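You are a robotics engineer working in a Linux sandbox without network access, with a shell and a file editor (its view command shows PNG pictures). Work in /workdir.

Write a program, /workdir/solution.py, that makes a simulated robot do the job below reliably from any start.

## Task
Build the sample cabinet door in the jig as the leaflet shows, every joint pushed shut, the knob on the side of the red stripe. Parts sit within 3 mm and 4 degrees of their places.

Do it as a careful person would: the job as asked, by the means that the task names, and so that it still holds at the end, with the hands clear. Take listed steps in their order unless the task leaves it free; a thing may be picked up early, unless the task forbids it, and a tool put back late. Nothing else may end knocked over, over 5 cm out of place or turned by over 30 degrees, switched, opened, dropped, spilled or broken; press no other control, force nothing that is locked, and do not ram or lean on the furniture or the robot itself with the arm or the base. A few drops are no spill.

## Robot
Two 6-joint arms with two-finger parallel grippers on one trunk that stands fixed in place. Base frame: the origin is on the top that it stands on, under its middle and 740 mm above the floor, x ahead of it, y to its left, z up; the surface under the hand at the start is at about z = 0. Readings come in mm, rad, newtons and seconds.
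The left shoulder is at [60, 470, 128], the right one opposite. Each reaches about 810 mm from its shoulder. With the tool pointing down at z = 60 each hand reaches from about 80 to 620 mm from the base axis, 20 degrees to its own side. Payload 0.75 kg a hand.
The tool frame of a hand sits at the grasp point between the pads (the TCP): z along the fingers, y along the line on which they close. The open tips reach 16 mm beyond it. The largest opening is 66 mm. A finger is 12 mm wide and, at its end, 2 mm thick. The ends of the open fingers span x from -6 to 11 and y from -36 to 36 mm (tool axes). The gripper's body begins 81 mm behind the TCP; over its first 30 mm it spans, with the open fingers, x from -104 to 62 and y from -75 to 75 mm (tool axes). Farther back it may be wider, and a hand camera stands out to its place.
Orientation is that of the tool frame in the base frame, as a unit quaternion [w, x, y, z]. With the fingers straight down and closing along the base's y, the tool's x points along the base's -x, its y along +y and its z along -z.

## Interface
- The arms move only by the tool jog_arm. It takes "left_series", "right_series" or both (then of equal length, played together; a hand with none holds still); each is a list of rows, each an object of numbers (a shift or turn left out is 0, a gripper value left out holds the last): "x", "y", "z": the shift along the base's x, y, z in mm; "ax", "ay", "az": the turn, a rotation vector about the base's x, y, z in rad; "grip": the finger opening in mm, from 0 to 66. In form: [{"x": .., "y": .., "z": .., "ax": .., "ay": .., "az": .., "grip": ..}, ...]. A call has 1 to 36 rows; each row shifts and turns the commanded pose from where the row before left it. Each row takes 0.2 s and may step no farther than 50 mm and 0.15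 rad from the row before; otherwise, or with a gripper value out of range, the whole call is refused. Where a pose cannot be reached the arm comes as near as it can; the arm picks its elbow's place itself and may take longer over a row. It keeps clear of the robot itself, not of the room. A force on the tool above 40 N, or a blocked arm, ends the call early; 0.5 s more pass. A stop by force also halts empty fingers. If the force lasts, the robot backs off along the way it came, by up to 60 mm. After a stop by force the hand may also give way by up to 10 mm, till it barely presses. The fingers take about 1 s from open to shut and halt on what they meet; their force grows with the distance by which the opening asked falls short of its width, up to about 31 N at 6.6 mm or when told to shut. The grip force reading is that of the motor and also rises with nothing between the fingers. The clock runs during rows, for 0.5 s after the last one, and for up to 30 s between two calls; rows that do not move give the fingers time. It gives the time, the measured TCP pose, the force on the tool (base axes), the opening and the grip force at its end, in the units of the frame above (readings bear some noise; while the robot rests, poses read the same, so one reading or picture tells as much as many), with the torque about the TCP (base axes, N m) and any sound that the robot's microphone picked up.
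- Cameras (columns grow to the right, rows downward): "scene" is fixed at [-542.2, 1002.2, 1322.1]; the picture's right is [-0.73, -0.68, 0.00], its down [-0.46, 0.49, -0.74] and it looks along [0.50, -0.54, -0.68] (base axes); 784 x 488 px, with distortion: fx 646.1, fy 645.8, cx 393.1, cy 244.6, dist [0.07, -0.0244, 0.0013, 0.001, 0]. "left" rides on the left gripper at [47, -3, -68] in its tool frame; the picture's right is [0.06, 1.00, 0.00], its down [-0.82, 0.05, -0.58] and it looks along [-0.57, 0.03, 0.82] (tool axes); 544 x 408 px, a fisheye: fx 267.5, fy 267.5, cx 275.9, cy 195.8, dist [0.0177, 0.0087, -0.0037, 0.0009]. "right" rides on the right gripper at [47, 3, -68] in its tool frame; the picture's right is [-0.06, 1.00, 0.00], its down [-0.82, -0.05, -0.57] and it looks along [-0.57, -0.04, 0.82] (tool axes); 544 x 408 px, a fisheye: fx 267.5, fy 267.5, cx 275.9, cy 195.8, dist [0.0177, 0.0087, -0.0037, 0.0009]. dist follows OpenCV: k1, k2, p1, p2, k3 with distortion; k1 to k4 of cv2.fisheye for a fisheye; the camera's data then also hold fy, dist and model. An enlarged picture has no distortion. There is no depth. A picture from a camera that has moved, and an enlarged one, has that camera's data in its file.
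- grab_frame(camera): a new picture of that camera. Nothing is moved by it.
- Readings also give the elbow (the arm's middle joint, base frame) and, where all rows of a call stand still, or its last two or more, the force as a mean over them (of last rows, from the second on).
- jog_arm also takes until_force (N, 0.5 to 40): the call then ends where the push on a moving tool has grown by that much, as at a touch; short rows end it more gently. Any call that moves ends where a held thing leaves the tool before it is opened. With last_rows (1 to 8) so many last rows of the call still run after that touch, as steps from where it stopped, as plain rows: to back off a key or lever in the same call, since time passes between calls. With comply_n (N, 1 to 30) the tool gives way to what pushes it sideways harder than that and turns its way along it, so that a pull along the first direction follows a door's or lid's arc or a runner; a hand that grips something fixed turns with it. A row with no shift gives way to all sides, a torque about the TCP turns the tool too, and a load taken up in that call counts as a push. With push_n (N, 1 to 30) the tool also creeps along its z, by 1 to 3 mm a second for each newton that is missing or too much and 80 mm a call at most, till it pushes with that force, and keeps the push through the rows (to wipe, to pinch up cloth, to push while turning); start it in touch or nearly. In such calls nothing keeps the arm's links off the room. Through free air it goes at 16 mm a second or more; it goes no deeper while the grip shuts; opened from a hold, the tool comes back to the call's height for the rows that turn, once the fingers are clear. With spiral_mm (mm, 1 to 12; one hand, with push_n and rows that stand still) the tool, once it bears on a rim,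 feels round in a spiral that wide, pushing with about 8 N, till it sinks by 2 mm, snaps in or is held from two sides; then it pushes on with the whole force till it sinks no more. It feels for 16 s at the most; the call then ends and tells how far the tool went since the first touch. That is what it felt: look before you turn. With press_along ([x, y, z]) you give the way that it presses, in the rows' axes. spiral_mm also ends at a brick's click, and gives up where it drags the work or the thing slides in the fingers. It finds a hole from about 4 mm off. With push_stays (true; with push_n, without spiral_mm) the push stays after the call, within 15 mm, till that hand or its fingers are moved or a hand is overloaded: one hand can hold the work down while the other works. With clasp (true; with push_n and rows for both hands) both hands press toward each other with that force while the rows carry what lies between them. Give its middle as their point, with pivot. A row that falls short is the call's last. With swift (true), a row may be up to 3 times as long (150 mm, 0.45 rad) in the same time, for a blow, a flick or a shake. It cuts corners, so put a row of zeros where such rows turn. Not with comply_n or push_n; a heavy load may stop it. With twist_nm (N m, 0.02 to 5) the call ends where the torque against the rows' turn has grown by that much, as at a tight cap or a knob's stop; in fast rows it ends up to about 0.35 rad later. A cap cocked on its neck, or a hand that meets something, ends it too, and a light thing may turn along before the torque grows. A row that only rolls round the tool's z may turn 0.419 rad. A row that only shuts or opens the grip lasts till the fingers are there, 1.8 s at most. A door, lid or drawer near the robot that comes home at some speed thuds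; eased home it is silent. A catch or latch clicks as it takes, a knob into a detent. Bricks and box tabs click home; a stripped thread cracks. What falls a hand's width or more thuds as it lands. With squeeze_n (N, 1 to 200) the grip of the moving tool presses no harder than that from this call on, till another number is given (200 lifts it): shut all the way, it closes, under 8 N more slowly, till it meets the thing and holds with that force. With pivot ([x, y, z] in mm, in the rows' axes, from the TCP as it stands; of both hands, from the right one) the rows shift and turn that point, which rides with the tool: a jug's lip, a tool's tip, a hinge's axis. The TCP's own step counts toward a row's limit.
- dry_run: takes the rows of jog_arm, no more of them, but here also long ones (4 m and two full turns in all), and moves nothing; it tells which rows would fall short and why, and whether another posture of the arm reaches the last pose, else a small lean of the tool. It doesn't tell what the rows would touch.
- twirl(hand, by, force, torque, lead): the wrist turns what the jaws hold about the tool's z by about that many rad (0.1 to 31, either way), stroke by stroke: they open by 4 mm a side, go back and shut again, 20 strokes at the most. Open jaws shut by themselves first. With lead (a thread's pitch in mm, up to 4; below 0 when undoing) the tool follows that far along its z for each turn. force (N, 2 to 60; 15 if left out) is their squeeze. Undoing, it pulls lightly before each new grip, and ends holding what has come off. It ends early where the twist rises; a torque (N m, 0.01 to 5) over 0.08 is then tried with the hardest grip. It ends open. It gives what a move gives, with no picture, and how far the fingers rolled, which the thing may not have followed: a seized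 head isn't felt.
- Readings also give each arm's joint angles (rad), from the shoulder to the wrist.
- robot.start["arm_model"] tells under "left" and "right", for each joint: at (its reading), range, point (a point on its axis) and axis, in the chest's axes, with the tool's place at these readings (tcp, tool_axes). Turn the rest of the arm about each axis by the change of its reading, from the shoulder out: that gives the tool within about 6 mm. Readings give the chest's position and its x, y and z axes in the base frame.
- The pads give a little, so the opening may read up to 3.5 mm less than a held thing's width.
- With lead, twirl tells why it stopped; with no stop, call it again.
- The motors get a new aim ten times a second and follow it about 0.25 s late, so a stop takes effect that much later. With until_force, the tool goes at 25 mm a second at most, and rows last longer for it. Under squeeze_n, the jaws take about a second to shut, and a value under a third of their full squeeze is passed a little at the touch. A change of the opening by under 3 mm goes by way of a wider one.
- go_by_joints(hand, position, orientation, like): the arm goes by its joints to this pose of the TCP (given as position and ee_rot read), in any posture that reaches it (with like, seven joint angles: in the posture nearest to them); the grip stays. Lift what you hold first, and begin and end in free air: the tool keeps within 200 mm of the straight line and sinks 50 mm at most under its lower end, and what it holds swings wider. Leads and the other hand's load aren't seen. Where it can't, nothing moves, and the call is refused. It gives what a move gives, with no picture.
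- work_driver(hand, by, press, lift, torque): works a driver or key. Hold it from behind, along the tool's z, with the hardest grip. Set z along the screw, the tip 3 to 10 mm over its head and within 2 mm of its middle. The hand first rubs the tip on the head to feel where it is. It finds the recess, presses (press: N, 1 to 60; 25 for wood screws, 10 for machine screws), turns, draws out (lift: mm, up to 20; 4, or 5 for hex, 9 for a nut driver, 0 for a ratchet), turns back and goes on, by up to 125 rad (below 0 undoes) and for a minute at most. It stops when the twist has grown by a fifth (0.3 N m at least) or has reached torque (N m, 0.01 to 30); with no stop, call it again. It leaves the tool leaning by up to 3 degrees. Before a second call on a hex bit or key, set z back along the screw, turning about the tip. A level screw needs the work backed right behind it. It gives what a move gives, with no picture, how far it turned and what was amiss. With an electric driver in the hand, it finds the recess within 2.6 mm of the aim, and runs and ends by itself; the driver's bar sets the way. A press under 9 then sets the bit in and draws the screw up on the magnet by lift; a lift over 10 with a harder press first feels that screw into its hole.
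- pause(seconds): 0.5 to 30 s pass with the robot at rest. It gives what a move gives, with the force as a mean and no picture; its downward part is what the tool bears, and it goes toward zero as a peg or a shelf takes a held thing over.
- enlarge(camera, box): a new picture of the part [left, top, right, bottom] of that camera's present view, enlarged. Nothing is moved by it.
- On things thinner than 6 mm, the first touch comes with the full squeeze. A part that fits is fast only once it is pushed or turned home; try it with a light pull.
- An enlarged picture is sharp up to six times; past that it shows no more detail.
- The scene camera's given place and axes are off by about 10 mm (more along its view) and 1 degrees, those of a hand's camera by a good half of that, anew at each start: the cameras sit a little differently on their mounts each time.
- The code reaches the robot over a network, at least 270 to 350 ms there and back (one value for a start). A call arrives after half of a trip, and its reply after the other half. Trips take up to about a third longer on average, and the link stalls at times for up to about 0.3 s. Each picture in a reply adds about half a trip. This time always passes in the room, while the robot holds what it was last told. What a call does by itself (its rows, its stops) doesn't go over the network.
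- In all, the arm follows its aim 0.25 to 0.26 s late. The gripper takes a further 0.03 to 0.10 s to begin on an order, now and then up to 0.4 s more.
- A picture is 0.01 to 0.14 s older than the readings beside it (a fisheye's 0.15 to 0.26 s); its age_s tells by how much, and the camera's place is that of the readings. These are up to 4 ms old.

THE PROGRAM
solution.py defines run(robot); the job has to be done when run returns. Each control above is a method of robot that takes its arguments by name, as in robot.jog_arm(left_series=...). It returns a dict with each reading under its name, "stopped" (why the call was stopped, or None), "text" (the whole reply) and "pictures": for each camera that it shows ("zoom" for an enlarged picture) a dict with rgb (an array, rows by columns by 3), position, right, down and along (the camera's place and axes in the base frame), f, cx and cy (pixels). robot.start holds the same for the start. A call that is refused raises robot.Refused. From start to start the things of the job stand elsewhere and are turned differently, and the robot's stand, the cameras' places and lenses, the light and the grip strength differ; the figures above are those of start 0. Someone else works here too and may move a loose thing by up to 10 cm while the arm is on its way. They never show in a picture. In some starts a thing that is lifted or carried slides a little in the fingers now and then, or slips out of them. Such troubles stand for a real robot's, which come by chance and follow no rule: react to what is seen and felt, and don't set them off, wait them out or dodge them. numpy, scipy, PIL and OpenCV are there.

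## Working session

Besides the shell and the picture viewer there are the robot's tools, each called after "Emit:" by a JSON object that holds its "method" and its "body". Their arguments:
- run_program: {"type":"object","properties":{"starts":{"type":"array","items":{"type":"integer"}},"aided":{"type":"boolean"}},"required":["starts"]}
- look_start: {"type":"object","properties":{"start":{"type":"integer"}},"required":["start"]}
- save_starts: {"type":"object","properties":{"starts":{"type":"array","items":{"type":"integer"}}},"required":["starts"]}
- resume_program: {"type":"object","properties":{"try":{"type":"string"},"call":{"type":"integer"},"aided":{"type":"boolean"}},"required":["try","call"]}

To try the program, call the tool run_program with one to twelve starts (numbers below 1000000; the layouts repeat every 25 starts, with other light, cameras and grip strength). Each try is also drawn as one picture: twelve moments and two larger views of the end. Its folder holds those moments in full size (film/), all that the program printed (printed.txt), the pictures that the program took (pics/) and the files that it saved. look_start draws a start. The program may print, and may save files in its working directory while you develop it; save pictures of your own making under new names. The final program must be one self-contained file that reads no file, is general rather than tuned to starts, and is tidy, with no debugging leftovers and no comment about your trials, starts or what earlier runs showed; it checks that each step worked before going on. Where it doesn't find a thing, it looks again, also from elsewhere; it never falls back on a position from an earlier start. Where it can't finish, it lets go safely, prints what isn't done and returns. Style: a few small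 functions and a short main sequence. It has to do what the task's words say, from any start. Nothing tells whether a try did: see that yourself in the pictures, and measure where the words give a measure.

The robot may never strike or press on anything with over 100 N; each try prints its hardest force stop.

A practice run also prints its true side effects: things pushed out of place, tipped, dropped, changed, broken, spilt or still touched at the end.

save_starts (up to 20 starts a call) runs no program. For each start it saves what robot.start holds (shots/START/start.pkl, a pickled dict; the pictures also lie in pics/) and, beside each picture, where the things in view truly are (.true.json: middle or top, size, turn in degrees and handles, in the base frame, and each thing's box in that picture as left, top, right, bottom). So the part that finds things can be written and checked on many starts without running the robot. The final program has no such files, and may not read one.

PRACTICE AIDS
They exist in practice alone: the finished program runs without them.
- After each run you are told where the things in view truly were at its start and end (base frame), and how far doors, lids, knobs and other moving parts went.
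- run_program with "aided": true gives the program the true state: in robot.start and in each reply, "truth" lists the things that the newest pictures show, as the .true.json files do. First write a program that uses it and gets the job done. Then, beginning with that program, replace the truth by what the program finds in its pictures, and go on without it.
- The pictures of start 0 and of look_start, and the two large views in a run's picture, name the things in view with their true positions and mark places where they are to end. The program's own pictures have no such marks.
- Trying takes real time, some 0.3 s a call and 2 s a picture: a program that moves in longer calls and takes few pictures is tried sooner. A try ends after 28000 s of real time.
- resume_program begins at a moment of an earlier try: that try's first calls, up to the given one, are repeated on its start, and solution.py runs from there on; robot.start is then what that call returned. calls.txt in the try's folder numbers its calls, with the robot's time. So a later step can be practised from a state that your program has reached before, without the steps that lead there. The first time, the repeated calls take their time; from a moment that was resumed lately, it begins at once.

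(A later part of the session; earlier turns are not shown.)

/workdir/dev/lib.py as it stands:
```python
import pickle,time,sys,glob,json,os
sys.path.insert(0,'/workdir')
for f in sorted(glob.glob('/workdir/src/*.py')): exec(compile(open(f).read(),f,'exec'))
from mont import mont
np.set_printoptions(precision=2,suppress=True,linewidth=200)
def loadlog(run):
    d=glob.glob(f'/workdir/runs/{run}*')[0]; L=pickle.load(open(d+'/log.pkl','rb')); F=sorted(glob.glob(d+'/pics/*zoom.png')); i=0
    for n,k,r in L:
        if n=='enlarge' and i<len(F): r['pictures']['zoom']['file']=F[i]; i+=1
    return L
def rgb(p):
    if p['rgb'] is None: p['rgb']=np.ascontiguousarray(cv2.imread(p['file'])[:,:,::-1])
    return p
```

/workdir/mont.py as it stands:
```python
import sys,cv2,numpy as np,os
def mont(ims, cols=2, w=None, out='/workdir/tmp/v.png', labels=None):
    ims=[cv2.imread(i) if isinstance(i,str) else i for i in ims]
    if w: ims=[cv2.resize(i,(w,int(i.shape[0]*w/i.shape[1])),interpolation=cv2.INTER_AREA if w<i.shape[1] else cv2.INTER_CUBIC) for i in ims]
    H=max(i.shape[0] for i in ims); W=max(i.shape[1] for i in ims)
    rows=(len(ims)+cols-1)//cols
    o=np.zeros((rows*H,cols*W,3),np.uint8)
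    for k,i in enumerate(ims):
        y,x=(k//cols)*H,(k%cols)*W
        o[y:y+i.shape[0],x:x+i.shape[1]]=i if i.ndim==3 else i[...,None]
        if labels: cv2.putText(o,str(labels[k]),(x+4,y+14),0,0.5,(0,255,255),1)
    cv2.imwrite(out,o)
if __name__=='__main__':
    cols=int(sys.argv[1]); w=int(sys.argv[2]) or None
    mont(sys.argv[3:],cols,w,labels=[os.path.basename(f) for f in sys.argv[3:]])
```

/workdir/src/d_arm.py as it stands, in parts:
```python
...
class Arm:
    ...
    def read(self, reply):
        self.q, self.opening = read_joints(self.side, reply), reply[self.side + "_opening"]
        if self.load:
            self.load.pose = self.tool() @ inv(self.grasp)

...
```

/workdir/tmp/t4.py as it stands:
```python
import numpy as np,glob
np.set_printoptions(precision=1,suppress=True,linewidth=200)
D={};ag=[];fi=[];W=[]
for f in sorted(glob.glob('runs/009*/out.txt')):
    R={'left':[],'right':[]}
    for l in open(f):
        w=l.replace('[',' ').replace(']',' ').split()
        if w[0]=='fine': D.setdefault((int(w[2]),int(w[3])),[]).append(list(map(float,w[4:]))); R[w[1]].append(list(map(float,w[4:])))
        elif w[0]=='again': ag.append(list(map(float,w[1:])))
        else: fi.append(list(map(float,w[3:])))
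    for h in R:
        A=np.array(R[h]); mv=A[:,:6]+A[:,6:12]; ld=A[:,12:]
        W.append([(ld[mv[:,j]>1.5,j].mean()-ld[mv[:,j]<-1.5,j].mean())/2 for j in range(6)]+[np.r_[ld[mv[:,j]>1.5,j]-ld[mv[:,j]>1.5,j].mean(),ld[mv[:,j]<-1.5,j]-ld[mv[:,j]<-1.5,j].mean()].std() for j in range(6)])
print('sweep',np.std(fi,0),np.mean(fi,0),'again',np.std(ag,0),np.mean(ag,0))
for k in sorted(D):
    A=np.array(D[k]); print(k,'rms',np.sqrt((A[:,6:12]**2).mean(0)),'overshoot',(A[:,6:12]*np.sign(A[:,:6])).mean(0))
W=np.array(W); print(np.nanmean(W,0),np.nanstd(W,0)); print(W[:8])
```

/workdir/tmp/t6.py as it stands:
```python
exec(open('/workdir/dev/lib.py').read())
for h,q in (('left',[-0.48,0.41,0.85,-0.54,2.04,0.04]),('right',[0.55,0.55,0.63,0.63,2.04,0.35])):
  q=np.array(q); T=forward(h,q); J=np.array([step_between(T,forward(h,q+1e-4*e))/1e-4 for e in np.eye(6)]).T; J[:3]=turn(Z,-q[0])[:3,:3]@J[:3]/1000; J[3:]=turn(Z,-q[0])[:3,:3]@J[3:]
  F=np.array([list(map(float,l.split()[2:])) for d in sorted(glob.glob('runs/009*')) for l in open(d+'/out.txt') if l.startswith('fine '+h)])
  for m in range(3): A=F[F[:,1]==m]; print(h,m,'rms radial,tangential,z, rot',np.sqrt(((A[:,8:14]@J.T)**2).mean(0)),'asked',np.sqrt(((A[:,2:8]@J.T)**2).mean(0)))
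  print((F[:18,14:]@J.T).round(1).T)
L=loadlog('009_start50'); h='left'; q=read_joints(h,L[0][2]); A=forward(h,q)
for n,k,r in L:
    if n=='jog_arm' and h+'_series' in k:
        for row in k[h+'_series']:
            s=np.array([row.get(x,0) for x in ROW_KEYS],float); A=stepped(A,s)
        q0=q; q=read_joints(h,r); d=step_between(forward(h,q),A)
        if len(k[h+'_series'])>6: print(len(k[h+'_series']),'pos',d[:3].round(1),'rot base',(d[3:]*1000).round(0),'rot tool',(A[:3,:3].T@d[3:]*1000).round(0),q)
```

Emit:
{"method": "run_program", "body": {"starts": [62,63,64,66,68,69,70,71,72,73,74], "aided": true}}

```text
start 62: the program ran to its end; ended at 196 s after 110 calls; force stops 0; side effects: none; picture: runs/010_start62/film.png
truly, at the start (base frame, mm): plain stile middle [395.0, 176.0, 20.0], turned 102.0 degrees; knob stile middle [142.0, 169.0, 20.0], turned 114.0 degrees; end rail middle [534.0, 414.0, 10.0], turned -139.0 degrees; end rail middle [365.0, 592.0, 10.0], turned -178.0 degrees; middle rail middle [272.0, 628.0, 10.0], turned -6.0 degrees; door panel middle [182.0, -126.0, 72.0], turned -91.0 degrees; door panel middle [272.0, -127.0, 72.0], turned -91.0 degrees; panel holder middle [229.0, -126.0, 13.0], turned -91.0 degrees; rail holder middle [325.0, 420.0, 12.0], turned -90.0 degrees; door leaflet middle [575.0, 53.0, 133.0], turned -84.0 degrees; seedling plug middle [305.0, -389.0, 33.0], turned 10.0 degrees; plant basket middle [225.0, -389.0, 25.0], turned -90.0 degrees; dome middle [385.0, -389.0, 18.0], turned 180.0 degrees
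truly, at the end (base frame, mm): plain stile middle [395.0, 176.0, 20.0], turned 102.0 degrees; knob stile middle [142.0, 169.0, 20.0], turned 114.0 degrees; end rail middle [534.0, 414.0, 10.0], turned -139.0 degrees; end rail middle [365.0, 592.0, 10.0], turned -178.0 degrees; middle rail middle [272.0, 628.0, 10.0], turned -6.0 degrees; door panel middle [182.0, -126.0, 72.0], turned -91.0 degrees; door panel middle [272.0, -127.0, 72.0], turned -91.0 degrees; seedling plug middle [305.0, -389.0, 33.0], turned 10.0 degrees; seedling plug middle [305.0, -472.0, 33.0], turned -40.0 degrees; rail holder middle [325.0, 420.0, 12.0], turned -90.0 degrees; plant basket middle [225.0, -389.0, 25.0], turned -90.0 degrees; plant basket middle [225.0, -472.0, 25.0], turned -90.0 degrees; dome middle [385.0, -389.0, 18.0], turned 180.0 degrees; dome middle [385.0, -472.0, 18.0], turned 180.0 degrees; seedling plug middle [305.0, -555.0, 33.0], turned -90.0 degrees; plant basket middle [225.0, -555.0, 25.0], turned -90.0 degrees

start 63: the program ran to its end; ended at 202 s after 110 calls; force stops 0; side effects: none; picture: runs/010_start63/film.png
truly, at the start (base frame, mm): plain stile middle [428.0, -37.0, 20.0], turned 102.0 degrees; knob stile middle [117.0, 164.0, 20.0], turned 87.0 degrees; end rail middle [391.0, 188.0, 10.0], turned 102.0 degrees; end rail middle [225.0, 114.0, 10.0], turned 150.0 degrees; middle rail middle [217.0, 356.0, 10.0], turned -85.0 degrees; door panel middle [212.0, -329.0, 72.0], turned -127.0 degrees; door panel middle [283.0, -384.0, 72.0], turned -127.0 degrees; rail holder middle [325.0, 270.0, 12.0], turned -90.0 degrees; door leaflet middle [606.0, 68.0, 133.0], turned -88.0 degrees; panel holder middle [249.0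, -358.0, 13.0], turned -127.0 degrees
truly, at the end (base frame, mm): plain stile middle [428.0, -37.0, 20.0], turned 102.0 degrees; knob stile middle [117.0, 164.0, 20.0], turned 87.0 degrees; end rail middle [391.0, 188.0, 10.0], turned 102.0 degrees; end rail middle [225.0, 114.0, 10.0], turned 150.0 degrees; middle rail middle [217.0, 356.0, 10.0], turned -85.0 degrees; door panel middle [212.0, -329.0, 72.0], turned -127.0 degrees; door panel middle [283.0, -384.0, 72.0], turned -127.0 degrees; panel holder middle [249.0, -358.0, 13.0], turned -127.0 degrees; seedling plug middle [305.0, -539.0, 33.0], turned 10.0 degrees; plant basket middle [225.0, -539.0, 25.0], turned -90.0 degrees; dome middle [385.0, -539.0, 18.0], turned 180.0 degrees; rail holder middle [325.0, 270.0, 12.0], turned -90.0 degrees; seedling plug middle [305.0, -622.0, 33.0], turned -40.0 degrees; plant basket middle [225.0, -622.0, 25.0], turned -90.0 degrees; dome middle [385.0, -622.0, 18.0], turned 180.0 degrees

start 64: the program ran to its end; ended at 198 s after 110 calls; force stops 0; side effects: none; picture: runs/010_start64/film.png
truly, at the start (base frame, mm): plain stile middle [221.0, -27.0, 20.0], turned -96.0 degrees; knob stile middle [127.0, 63.0, 20.0], turned 96.0 degrees; end rail middle [312.0, 438.0, 10.0], turned -128.0 degrees; end rail middle [404.0, 174.0, 10.0], turned -14.0 degrees; middle rail middle [48.0, 226.0, 10.0], turned 5.0 degrees; door panel middle [308.0, -316.0, 72.0], turned -79.0 degrees; door panel middle [397.0, -298.0, 72.0], turned -79.0 degrees; rail holder middle [325.0, 320.0, 12.0], turned -90.0 degrees; door leaflet middle [619.0, 13.0, 133.0], turned -89.0 degrees; panel holder middle [355.0, -307.0, 13.0], turned -79.0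 degrees
truly, at the end (base frame, mm): plain stile middle [221.0, -27.0, 20.0], turned -96.0 degrees; knob stile middle [127.0, 63.0, 20.0], turned 96.0 degrees; end rail middle [312.0, 438.0, 10.0], turned -128.0 degrees; end rail middle [404.0, 174.0, 10.0], turned -14.0 degrees; middle rail middle [48.0, 226.0, 10.0], turned 5.0 degrees; door panel middle [308.0, -316.0, 72.0], turned -79.0 degrees; door panel middle [397.0, -298.0, 72.0], turned -79.0 degrees; seedling plug middle [305.0, -489.0, 33.0], turned 10.0 degrees; plant basket middle [225.0, -489.0, 25.0], turned -90.0 degrees; rail holder middle [325.0, 320.0, 12.0], turned -90.0 degrees; dome middle [385.0, -489.0, 18.0], turned 180.0 degrees; panel holder middle [355.0, -307.0, 13.0], turned -79.0 degrees; seedling plug middle [305.0, -572.0, 33.0], turned -40.0 degrees; plant basket middle [225.0, -572.0, 25.0], turned -90.0 degrees; dome middle [385.0, -572.0, 18.0], turned 180.0 degrees; seedling plug middle [305.0, -655.0, 33.0], turned -90.0 degrees

start 66: the program ran to its end; ended at 203 s after 110 calls; force stops 0; side effects: none; picture: runs/010_start66/film.png
truly, at the start (base frame, mm): plain stile middle [421.0, -51.0, 20.0], turned -117.0 degrees; knob stile middle [224.0, -59.0, 20.0], turned -85.0 degrees; end rail middle [105.0, 50.0, 10.0], turned -161.0 degrees; end rail middle [409.0, 141.0, 10.0], turned -180.0 degrees; middle rail middle [537.0, 261.0, 10.0], turned -75.0 degrees; door panel middle [402.0, -282.0, 72.0], turned -92.0 degrees; door panel middle [492.0, -285.0, 72.0], turned -92.0 degrees; rail holder middle [341.0, 266.0, 12.0], turned -85.0 degrees; panel holder middle [449.0, -283.0, 13.0], turned -92.0 degrees; door leaflet middle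 [616.0, 24.0, 133.0], turned -89.0 degrees; seedling plug middle [305.0, -489.0, 33.0], turned 10.0 degrees; dome middle [385.0, -489.0, 18.0], turned 180.0 degrees; plant basket middle [225.0, -489.0, 25.0], turned -90.0 degrees
truly, at the end (base frame, mm): plain stile middle [421.0, -51.0, 20.0], turned -117.0 degrees; knob stile middle [224.0, -59.0, 20.0], turned -85.0 degrees; end rail middle [105.0, 50.0, 10.0], turned -161.0 degrees; end rail middle [409.0, 141.0, 10.0], turned -180.0 degrees; middle rail middle [537.0, 261.0, 10.0], turned -75.0 degrees; door panel middle [402.0, -282.0, 72.0], turned -92.0 degrees; door panel middle [492.0, -285.0, 72.0], turned -92.0 degrees; seedling plug middle [305.0, -489.0, 33.0], turned 10.0 degrees; plant basket middle [225.0, -489.0, 25.0], turned -90.0 degrees; dome middle [385.0, -489.0, 18.0], turned 180.0 degrees; seedling plug middle [305.0, -572.0, 33.0], turned -40.0 degrees; rail holder middle [341.0, 266.0, 12.0], turned -85.0 degrees; plant basket middle [225.0, -572.0, 25.0], turned -90.0 degrees; dome middle [385.0, -572.0, 18.0], turned 180.0 degrees; panel holder middle [449.0, -283.0, 13.0], turned -92.0 degrees; seedling plug middle [305.0, -655.0, 33.0], turned -90.0 degrees

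start 68: the program ran to its end; ended at 199 s after 110 calls; force stops 0; side effects: none; picture: runs/010_start68/film.png
truly, at the start (base frame, mm): plain stile middle [416.0, -95.0, 20.0], turned -111.0 degrees; knob stile middle [165.0, -149.0, 20.0], turned 64.0 degrees; end rail middle [375.0, 136.0, 10.0], turned -91.0 degrees; end rail middle [150.0, 145.0, 10.0], turned -172.0 degrees; middle rail middle [214.0, 330.0, 10.0], turned 139.0 degrees; door panel middle [338.0, -384.0, 72.0], turned -60.0 degrees; door panel middle [416.0, -340.0, 72.0], turned -60.0 degrees; rail holder middle [325.0, 220.0, 12.0], turned -90.0 degrees; panel holder middle [379.0, -361.0, 13.0], turned -60.0 degrees; door leaflet middle [604.0, 0.0, 133.0], turned -91.0 degrees
truly, at the end (base frame, mm): plain stile middle [416.0, -95.0, 20.0], turned -111.0 degrees; knob stile middle [165.0, -149.0, 20.0], turned 64.0 degrees; end rail middle [375.0, 136.0, 10.0], turned -91.0 degrees; end rail middle [150.0, 145.0, 10.0], turned -172.0 degrees; middle rail middle [214.0, 330.0, 10.0], turned 139.0 degrees; door panel middle [338.0, -384.0, 72.0], turned -60.0 degrees; door panel middle [416.0, -340.0, 72.0], turned -60.0 degrees; panel holder middle [379.0, -361.0, 13.0], turned -60.0 degrees; seedling plug middle [305.0, -589.0, 33.0], turned 10.0 degrees; plant basket middle [225.0, -589.0, 25.0], turned -90.0 degrees; dome middle [385.0, -589.0, 18.0], turned 180.0 degrees; rail holder middle [325.0, 220.0, 12.0], turned -90.0 degrees; seedling plug middle [305.0, -672.0, 33.0], turned -40.0 degrees; plant basket middle [225.0, -672.0, 25.0], turned -90.0 degrees

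start 69: the program ran to its end; ended at 202 s after 110 calls; force stops 0; side effects: none; picture: runs/010_start69/film.png
truly, at the start (base frame, mm): plain stile middle [119.0, -121.0, 20.0], turned 89.0 degrees; knob stile middle [438.0, -100.0, 20.0], turned 105.0 degrees; end rail middle [273.0, 405.0, 10.0], turned 9.0 degrees; end rail middle [116.0, 249.0, 10.0], turned 137.0 degrees; middle rail middle [518.0, 222.0, 10.0], turned 175.0 degrees; door panel middle [336.0, -417.0, 72.0], turned -76.0 degrees; door panel middle [423.0, -396.0, 72.0], turned -76.0 degrees; rail holder middle [325.0, 220.0, 12.0], turned -90.0 degrees; panel holder middle [381.0, -406.0, 13.0], turned -76.0 degrees; door leaflet middle [612.0, -100.0, 133.0], turned -89.0 degrees; dome middle [385.0, -589.0, 18.0], turned 180.0 degrees; seedling plug middle [305.0, -589.0, 33.0], turned 10.0 degrees; plant basket middle [225.0, -589.0, 25.0], turned -90.0 degrees
truly, at the end (base frame, mm): plain stile middle [119.0, -121.0, 20.0], turned 89.0 degrees; knob stile middle [438.0, -100.0, 20.0], turned 105.0 degrees; end rail middle [273.0, 405.0, 10.0], turned 9.0 degrees; end rail middle [116.0, 249.0, 10.0], turned 137.0 degrees; middle rail middle [518.0, 222.0, 10.0], turned 175.0 degrees; door panel middle [336.0, -417.0, 72.0], turned -76.0 degrees; door panel middle [423.0, -396.0, 72.0], turned -76.0 degrees; panel holder middle [381.0, -406.0, 13.0], turned -76.0 degrees; seedling plug middle [305.0, -589.0, 33.0], turned 10.0 degrees; plant basket middle [225.0, -589.0, 25.0], turned -90.0 degrees; rail holder middle [325.0, 220.0, 12.0], turned -90.0 degrees; dome middle [385.0, -589.0, 18.0], turned 180.0 degrees; seedling plug middle [305.0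, -672.0, 33.0], turned -40.0 degrees

start 70: the program ran to its end; ended at 193 s after 110 calls; force stops 0; side effects: none; picture: runs/010_start70/film.png
truly, at the start (base frame, mm): plain stile middle [466.0, -119.0, 20.0], turned 93.0 degrees; knob stile middle [95.0, -24.0, 20.0], turned 94.0 degrees; end rail middle [380.0, 58.0, 16.0], turned -165.0 degrees; end rail middle [384.0, 266.0, 10.0], turned 3.0 degrees; middle rail middle [378.0, -87.0, 10.0], turned -180.0 degrees; door panel middle [265.0, -407.0, 72.0], turned -68.0 degrees; door panel middle [348.0, -373.0, 72.0], turned -68.0 degrees; panel holder middle [308.0, -389.0, 13.0], turned -68.0 degrees; door leaflet middle [609.0, -84.0, 133.0], turned -91.0 degrees; rail holder middle [239.0, 267.0, 12.0], turned -109.0 degrees; seedling plug middle [305.0, -589.0, 33.0], turned 10.0 degrees; dome middle [385.0, -589.0, 18.0], turned 180.0 degrees; plant basket middle [225.0, -589.0, 25.0], turned -90.0 degrees
truly, at the end (base frame, mm): plain stile middle [466.0, -119.0, 20.0], turned 93.0 degrees; knob stile middle [95.0, -24.0, 20.0], turned 94.0 degrees; end rail middle [380.0, 58.0, 16.0], turned -165.0 degrees; end rail middle [384.0, 266.0, 10.0], turned 3.0 degrees; middle rail middle [378.0, -87.0, 10.0], turned -180.0 degrees; door panel middle [265.0, -407.0, 72.0], turned -68.0 degrees; door panel middle [348.0, -373.0, 72.0], turned -68.0 degrees; panel holder middle [308.0, -389.0, 13.0], turned -68.0 degrees; seedling plug middle [305.0, -589.0, 33.0], turned 10.0 degrees; plant basket middle [225.0, -589.0, 25.0], turned -90.0 degrees; rail holder middle [239.0, 267.0, 12.0], turned -109.0 degrees; dome middle [385.0, -589.0, 18.0], turned 180.0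 degrees; seedling plug middle [305.0, -672.0, 33.0], turned -40.0 degrees; plant basket middle [225.0, -672.0, 25.0], turned -90.0 degrees

start 71: the program ran to its end; ended at 200 s after 110 calls; force stops 0; side effects: none; picture: runs/010_start71/film.png
truly, at the start (base frame, mm): plain stile middle [454.0, 190.0, 20.0], turned -89.0 degrees; knob stile middle [226.0, 185.0, 20.0], turned -88.0 degrees; end rail middle [112.0, 154.0, 10.0], turned 39.0 degrees; end rail middle [491.0, 515.0, 10.0], turned -15.0 degrees; middle rail middle [95.0, 322.0, 10.0], turned 94.0 degrees; door panel middle [221.0, -70.0, 72.0], turned -102.0 degrees; door panel middle [309.0, -89.0, 72.0], turned -102.0 degrees; dome middle [385.0, -455.0, 18.0], turned 180.0 degrees; seedling plug middle [305.0, -455.0, 33.0], turned -90.0 degrees; dome middle [385.0, -372.0, 18.0], turned 180.0 degrees; seedling plug middle [305.0, -372.0, 33.0], turned -40.0 degrees; plant basket middle [225.0, -455.0, 25.0], turned -90.0 degrees; dome middle [385.0, -289.0, 18.0], turned 180.0 degrees; plant basket middle [225.0, -372.0, 25.0], turned -90.0 degrees; seedling plug middle [305.0, -289.0, 33.0], turned 10.0 degrees; plant basket middle [225.0, -289.0, 25.0], turned -90.0 degrees
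truly, at the end (base frame, mm): plain stile middle [454.0, 190.0, 20.0], turned -89.0 degrees; knob stile middle [226.0, 185.0, 20.0], turned -88.0 degrees; end rail middle [112.0, 154.0, 10.0], turned 39.0 degrees; end rail middle [491.0, 515.0, 10.0], turned -15.0 degrees; middle rail middle [95.0, 322.0, 10.0], turned 94.0 degrees; door panel middle [221.0, -70.0, 72.0], turned -102.0 degrees; door panel middle [309.0, -89.0, 72.0], turned -102.0 degrees; seedling plug middle [305.0, -372.0, 33.0], turned -40.0 degrees; seedling plug middle [305.0, -455.0, 33.0], turned -90.0 degrees; plant basket middle [225.0, -372.0, 25.0], turned -90.0 degrees; plant basket middle [225.0, -455.0, 25.0], turned -90.0 degrees; seedling plug middle [305.0, -289.0, 33.0], turned 10.0 degrees; dome middle [385.0, -372.0, 18.0], turned 180.0 degrees; dome middle [385.0, -455.0, 18.0], turned 180.0 degrees; plant basket middle [225.0, -289.0, 25.0], turned -90.0 degrees; rail holder middle [325.0, 520.0, 12.0], turned -90.0 degrees

start 72: the program ran to its end; ended at 198 s after 110 calls; force stops 0; side effects: none; picture: runs/010_start72/film.png
truly, at the start (base frame, mm): plain stile middle [372.0, -60.0, 20.0], turned -76.0 degrees; knob stile middle [109.0, 72.0, 20.0], turned -95.0 degrees; end rail middle [425.0, 191.0, 10.0], turned 157.0 degrees; end rail middle [370.0, 402.0, 10.0], turned -71.0 degrees; middle rail middle [458.0, 316.0, 10.0], turned -134.0 degrees; door panel middle [195.0, -376.0, 72.0], turned -57.0 degrees; door panel middle [267.0, -329.0, 72.0], turned -57.0 degrees; dome middle [335.0, -539.0, 18.0], turned 180.0 degrees; seedling plug middle [255.0, -539.0, 33.0], turned 10.0 degrees; dome middle [335.0, -622.0, 18.0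], turned 180.0 degrees; rail holder middle [275.0, 270.0, 12.0], turned -90.0 degrees; seedling plug middle [255.0, -622.0, 33.0], turned -40.0 degrees; panel holder middle [231.0, -353.0, 13.0], turned -57.0 degrees; plant basket middle [183.0, -543.0, 25.0], turned -90.0 degrees; door leaflet middle [564.0, -20.0, 133.0], turned -90.0 degrees; dome middle [335.0, -705.0, 18.0], turned 180.0 degrees
truly, at the end (base frame, mm): plain stile middle [372.0, -60.0, 20.0], turned -76.0 degrees; knob stile middle [109.0, 72.0, 20.0], turned -95.0 degrees; end rail middle [425.0, 191.0, 10.0], turned 157.0 degrees; end rail middle [370.0, 402.0, 10.0], turned -71.0 degrees; middle rail middle [458.0, 316.0, 10.0], turned -134.0 degrees; door panel middle [195.0, -376.0, 72.0], turned -57.0 degrees; door panel middle [267.0, -329.0, 72.0], turned -57.0 degrees; panel holder middle [231.0, -353.0, 13.0], turned -57.0 degrees; seedling plug middle [255.0, -539.0, 33.0], turned 10.0 degrees; dome middle [335.0, -539.0, 18.0], turned 180.0 degrees; rail holder middle [275.0, 270.0, 12.0], turned -90.0 degrees; plant basket middle [183.0, -543.0, 25.0], turned -90.0 degrees; seedling plug middle [255.0, -622.0, 33.0], turned -40.0 degrees; dome middle [335.0, -622.0, 18.0], turned 180.0 degrees; plant basket middle [175.0, -622.0, 25.0], turned -90.0 degrees

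start 73: the program ran to its end; ended at 193 s after 110 calls; force stops 0; side effects: none; picture: runs/010_start73/film.png
truly, at the start (base frame, mm): plain stile middle [437.0, -149.0, 20.0], turned -89.0 degrees; knob stile middle [220.0, 91.0, 20.0], turned 17.0 degrees; end rail middle [328.0, 374.0, 10.0], turned -19.0 degrees; end rail middle [450.0, 78.0, 10.0], turned -31.0 degrees; middle rail middle [373.0, 261.0, 10.0], turned -9.0 degrees; door panel middle [251.0, -362.0, 72.0], turned -83.0 degrees; door panel middle [340.0, -351.0, 72.0], turned -83.0 degrees; rail holder middle [205.0, 222.0, 12.0], turned -86.0 degrees; panel holder middle [297.0, -356.0, 13.0], turned -83.0 degrees; door leaflet middle [614.0, -70.0, 133.0], turned -90.0 degrees
truly, at the end (base frame, mm): plain stile middle [437.0, -149.0, 20.0], turned -89.0 degrees; knob stile middle [220.0, 91.0, 20.0], turned 17.0 degrees; end rail middle [328.0, 374.0, 10.0], turned -19.0 degrees; end rail middle [450.0, 78.0, 10.0], turned -31.0 degrees; middle rail middle [373.0, 261.0, 10.0], turned -9.0 degrees; door panel middle [251.0, -362.0, 72.0], turned -83.0 degrees; door panel middle [340.0, -351.0, 72.0], turned -83.0 degrees; panel holder middle [297.0, -356.0, 13.0], turned -83.0 degrees; seedling plug middle [305.0, -589.0, 33.0], turned 10.0 degrees; plant basket middle [225.0, -589.0, 25.0], turned -90.0 degrees; dome middle [385.0, -589.0, 18.0], turned 180.0 degrees; rail holder middle [205.0, 222.0, 12.0], turned -86.0 degrees; seedling plug middle [305.0, -672.0, 33.0], turned -40.0 degrees

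start 74: the program ran to its end; ended at 204 s after 110 calls; force stops 0; side effects: none; picture: runs/010_start74/film.png
truly, at the start (base frame, mm): plain stile middle [435.0, -112.0, 20.0], turned -94.0 degrees; knob stile middle [139.0, -55.0, 20.0], turned 91.0 degrees; end rail middle [556.0, 247.0, 10.0], turned 1.0 degrees; end rail middle [364.0, 31.0, 32.0], turned -105.0 degrees; middle rail middle [433.0, 319.0, 10.0], turned 59.0 degrees; door panel middle [212.0, -381.0, 71.0], turned -69.0 degrees; door panel middle [291.0, -351.0, 72.0], turned -69.0 degrees; rail holder middle [325.0, 220.0, 12.0], turned -90.0 degrees; panel holder middle [251.0, -366.0, 13.0], turned -69.0 degrees; door leaflet middle [614.0, -70.0, 133.0], turned -90.0 degrees
truly, at the end (base frame, mm): plain stile middle [435.0, -112.0, 20.0], turned -94.0 degrees; knob stile middle [139.0, -55.0, 20.0], turned 91.0 degrees; end rail middle [556.0, 247.0, 10.0], turned 1.0 degrees; end rail middle [364.0, 31.0, 32.0], turned -105.0 degrees; middle rail middle [433.0, 319.0, 10.0], turned 59.0 degrees; door panel middle [212.0, -381.0, 71.0], turned -69.0 degrees; door panel middle [291.0, -351.0, 72.0], turned -69.0 degrees; panel holder middle [251.0, -366.0, 13.0], turned -69.0 degrees; seedling plug middle [305.0, -589.0, 33.0], turned 10.0 degrees; plant basket middle [225.0, -589.0, 25.0], turned -90.0 degrees; dome middle [385.0, -589.0, 18.0], turned 180.0 degrees; rail holder middle [325.0, 220.0, 12.0], turned -90.0 degrees; seedling plug middle [305.0, -672.0, 33.0], turned -40.0 degrees
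```

```bash
cd /workdir; cat runs/009*/printed.txt runs/010*/printed.txt | sort | uniq -c; sed -i 's/009\*/010*/' tmp/t4.py tmp/t6.py; python3 tmp/t4.py | head -8; python3 tmp/t6.py | grep rms
cat > tmp/t7.py <<'E'
exec(open('/workdir/dev/lib.py').read())
out=[]
for run in ('010_start71','010_start74','009_start60','010_start70','010_start73','009_start56'):
    L=loadlog(run); P=[rgb(r['pictures']['zoom']) for n,k,r in L if n=='enlarge' and k['box'][0]!=130]
    out+=[P[i]['rgb'][:,:,::-1] for i in (0,3,6,9,11,12)]
mont(out,6,310)
E
python3 tmp/t7.py
```

```text
sweep [15.2 10.3 18.5 19.7 19.6 15.4] [  0.1  14.3 -24.3  -0.9  21.6  -1.7] again [ 4.5 10.1  6.6  5.1  4.   6.3] [ 0.1 10.1 -8.9  0.1  5.5  0.1]
(1, 0) rms [3.5 8.5 8.8 4.2 5.5 4. ] overshoot [-2.4 -5.8 -3.  -1.5 -3.  -0.5]
(1, 1) rms [1.6 5.7 6.7 2.8 4.  2.9] overshoot [-0.  -3.5 -0.5  0.6  0.2 -0.5]
(1, 2) rms [1.5 4.  6.5 2.9 4.6 3. ] overshoot [-0.5 -1.1  1.   0.2  0.9 -0.3]
(3, 0) rms [2.3 7.1 7.5 3.2 5.  3.4] overshoot [-1.1 -4.4 -2.1  1.  -1.2 -0.1]
(3, 1) rms [1.6 4.3 6.3 2.7 4.2 3.3] overshoot [-0.  -1.2 -0.8  0.6 -0.4 -0.7]
(3, 2) rms [1.5 4.1 7.1 2.8 4.5 3. ] overshoot [-0.2 -1.4  0.7  0.3 -0.5  0.1]
[ 2.8 14.8  2.8  2.   1.3  0.8  1.4  7.1  7.   2.4  4.2  3. ] [0.5 3.9 1.7 0.5 0.8 0.7 0.4 4.6 2.5 0.5 1.  0.9]
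left 0 rms radial,tangential,z, rot [1.15 1.03 2.12 3.06 6.1  3.54] asked [1.69 3.56 2.54 5.87 7.67 7.96]
left 1 rms radial,tangential,z, rot [0.94 0.64 1.7  2.3  4.66 2.87] asked [1.15 1.03 2.12 3.06 6.1  3.54]
left 2 rms radial,tangential,z, rot [0.61 0.64 1.32 2.68 4.05 2.65] asked [0.94 0.64 1.7  2.3  4.66 2.87]
right 0 rms radial,tangential,z, rot [1.31 1.27 3.15 3.28 8.1  3.34] asked [2.06 2.56 3.97 7.55 8.57 7.07]
right 1 rms radial,tangential,z, rot [0.93 0.69 2.28 2.39 5.94 2.74] asked [1.31 1.27 3.15 3.28 8.1  3.34]
right 2 rms radial,tangential,z, rot [0.84 0.64 1.95 2.86 5.44 2.92] asked [0.93 0.69 2.28 2.39 5.94 2.74]
```

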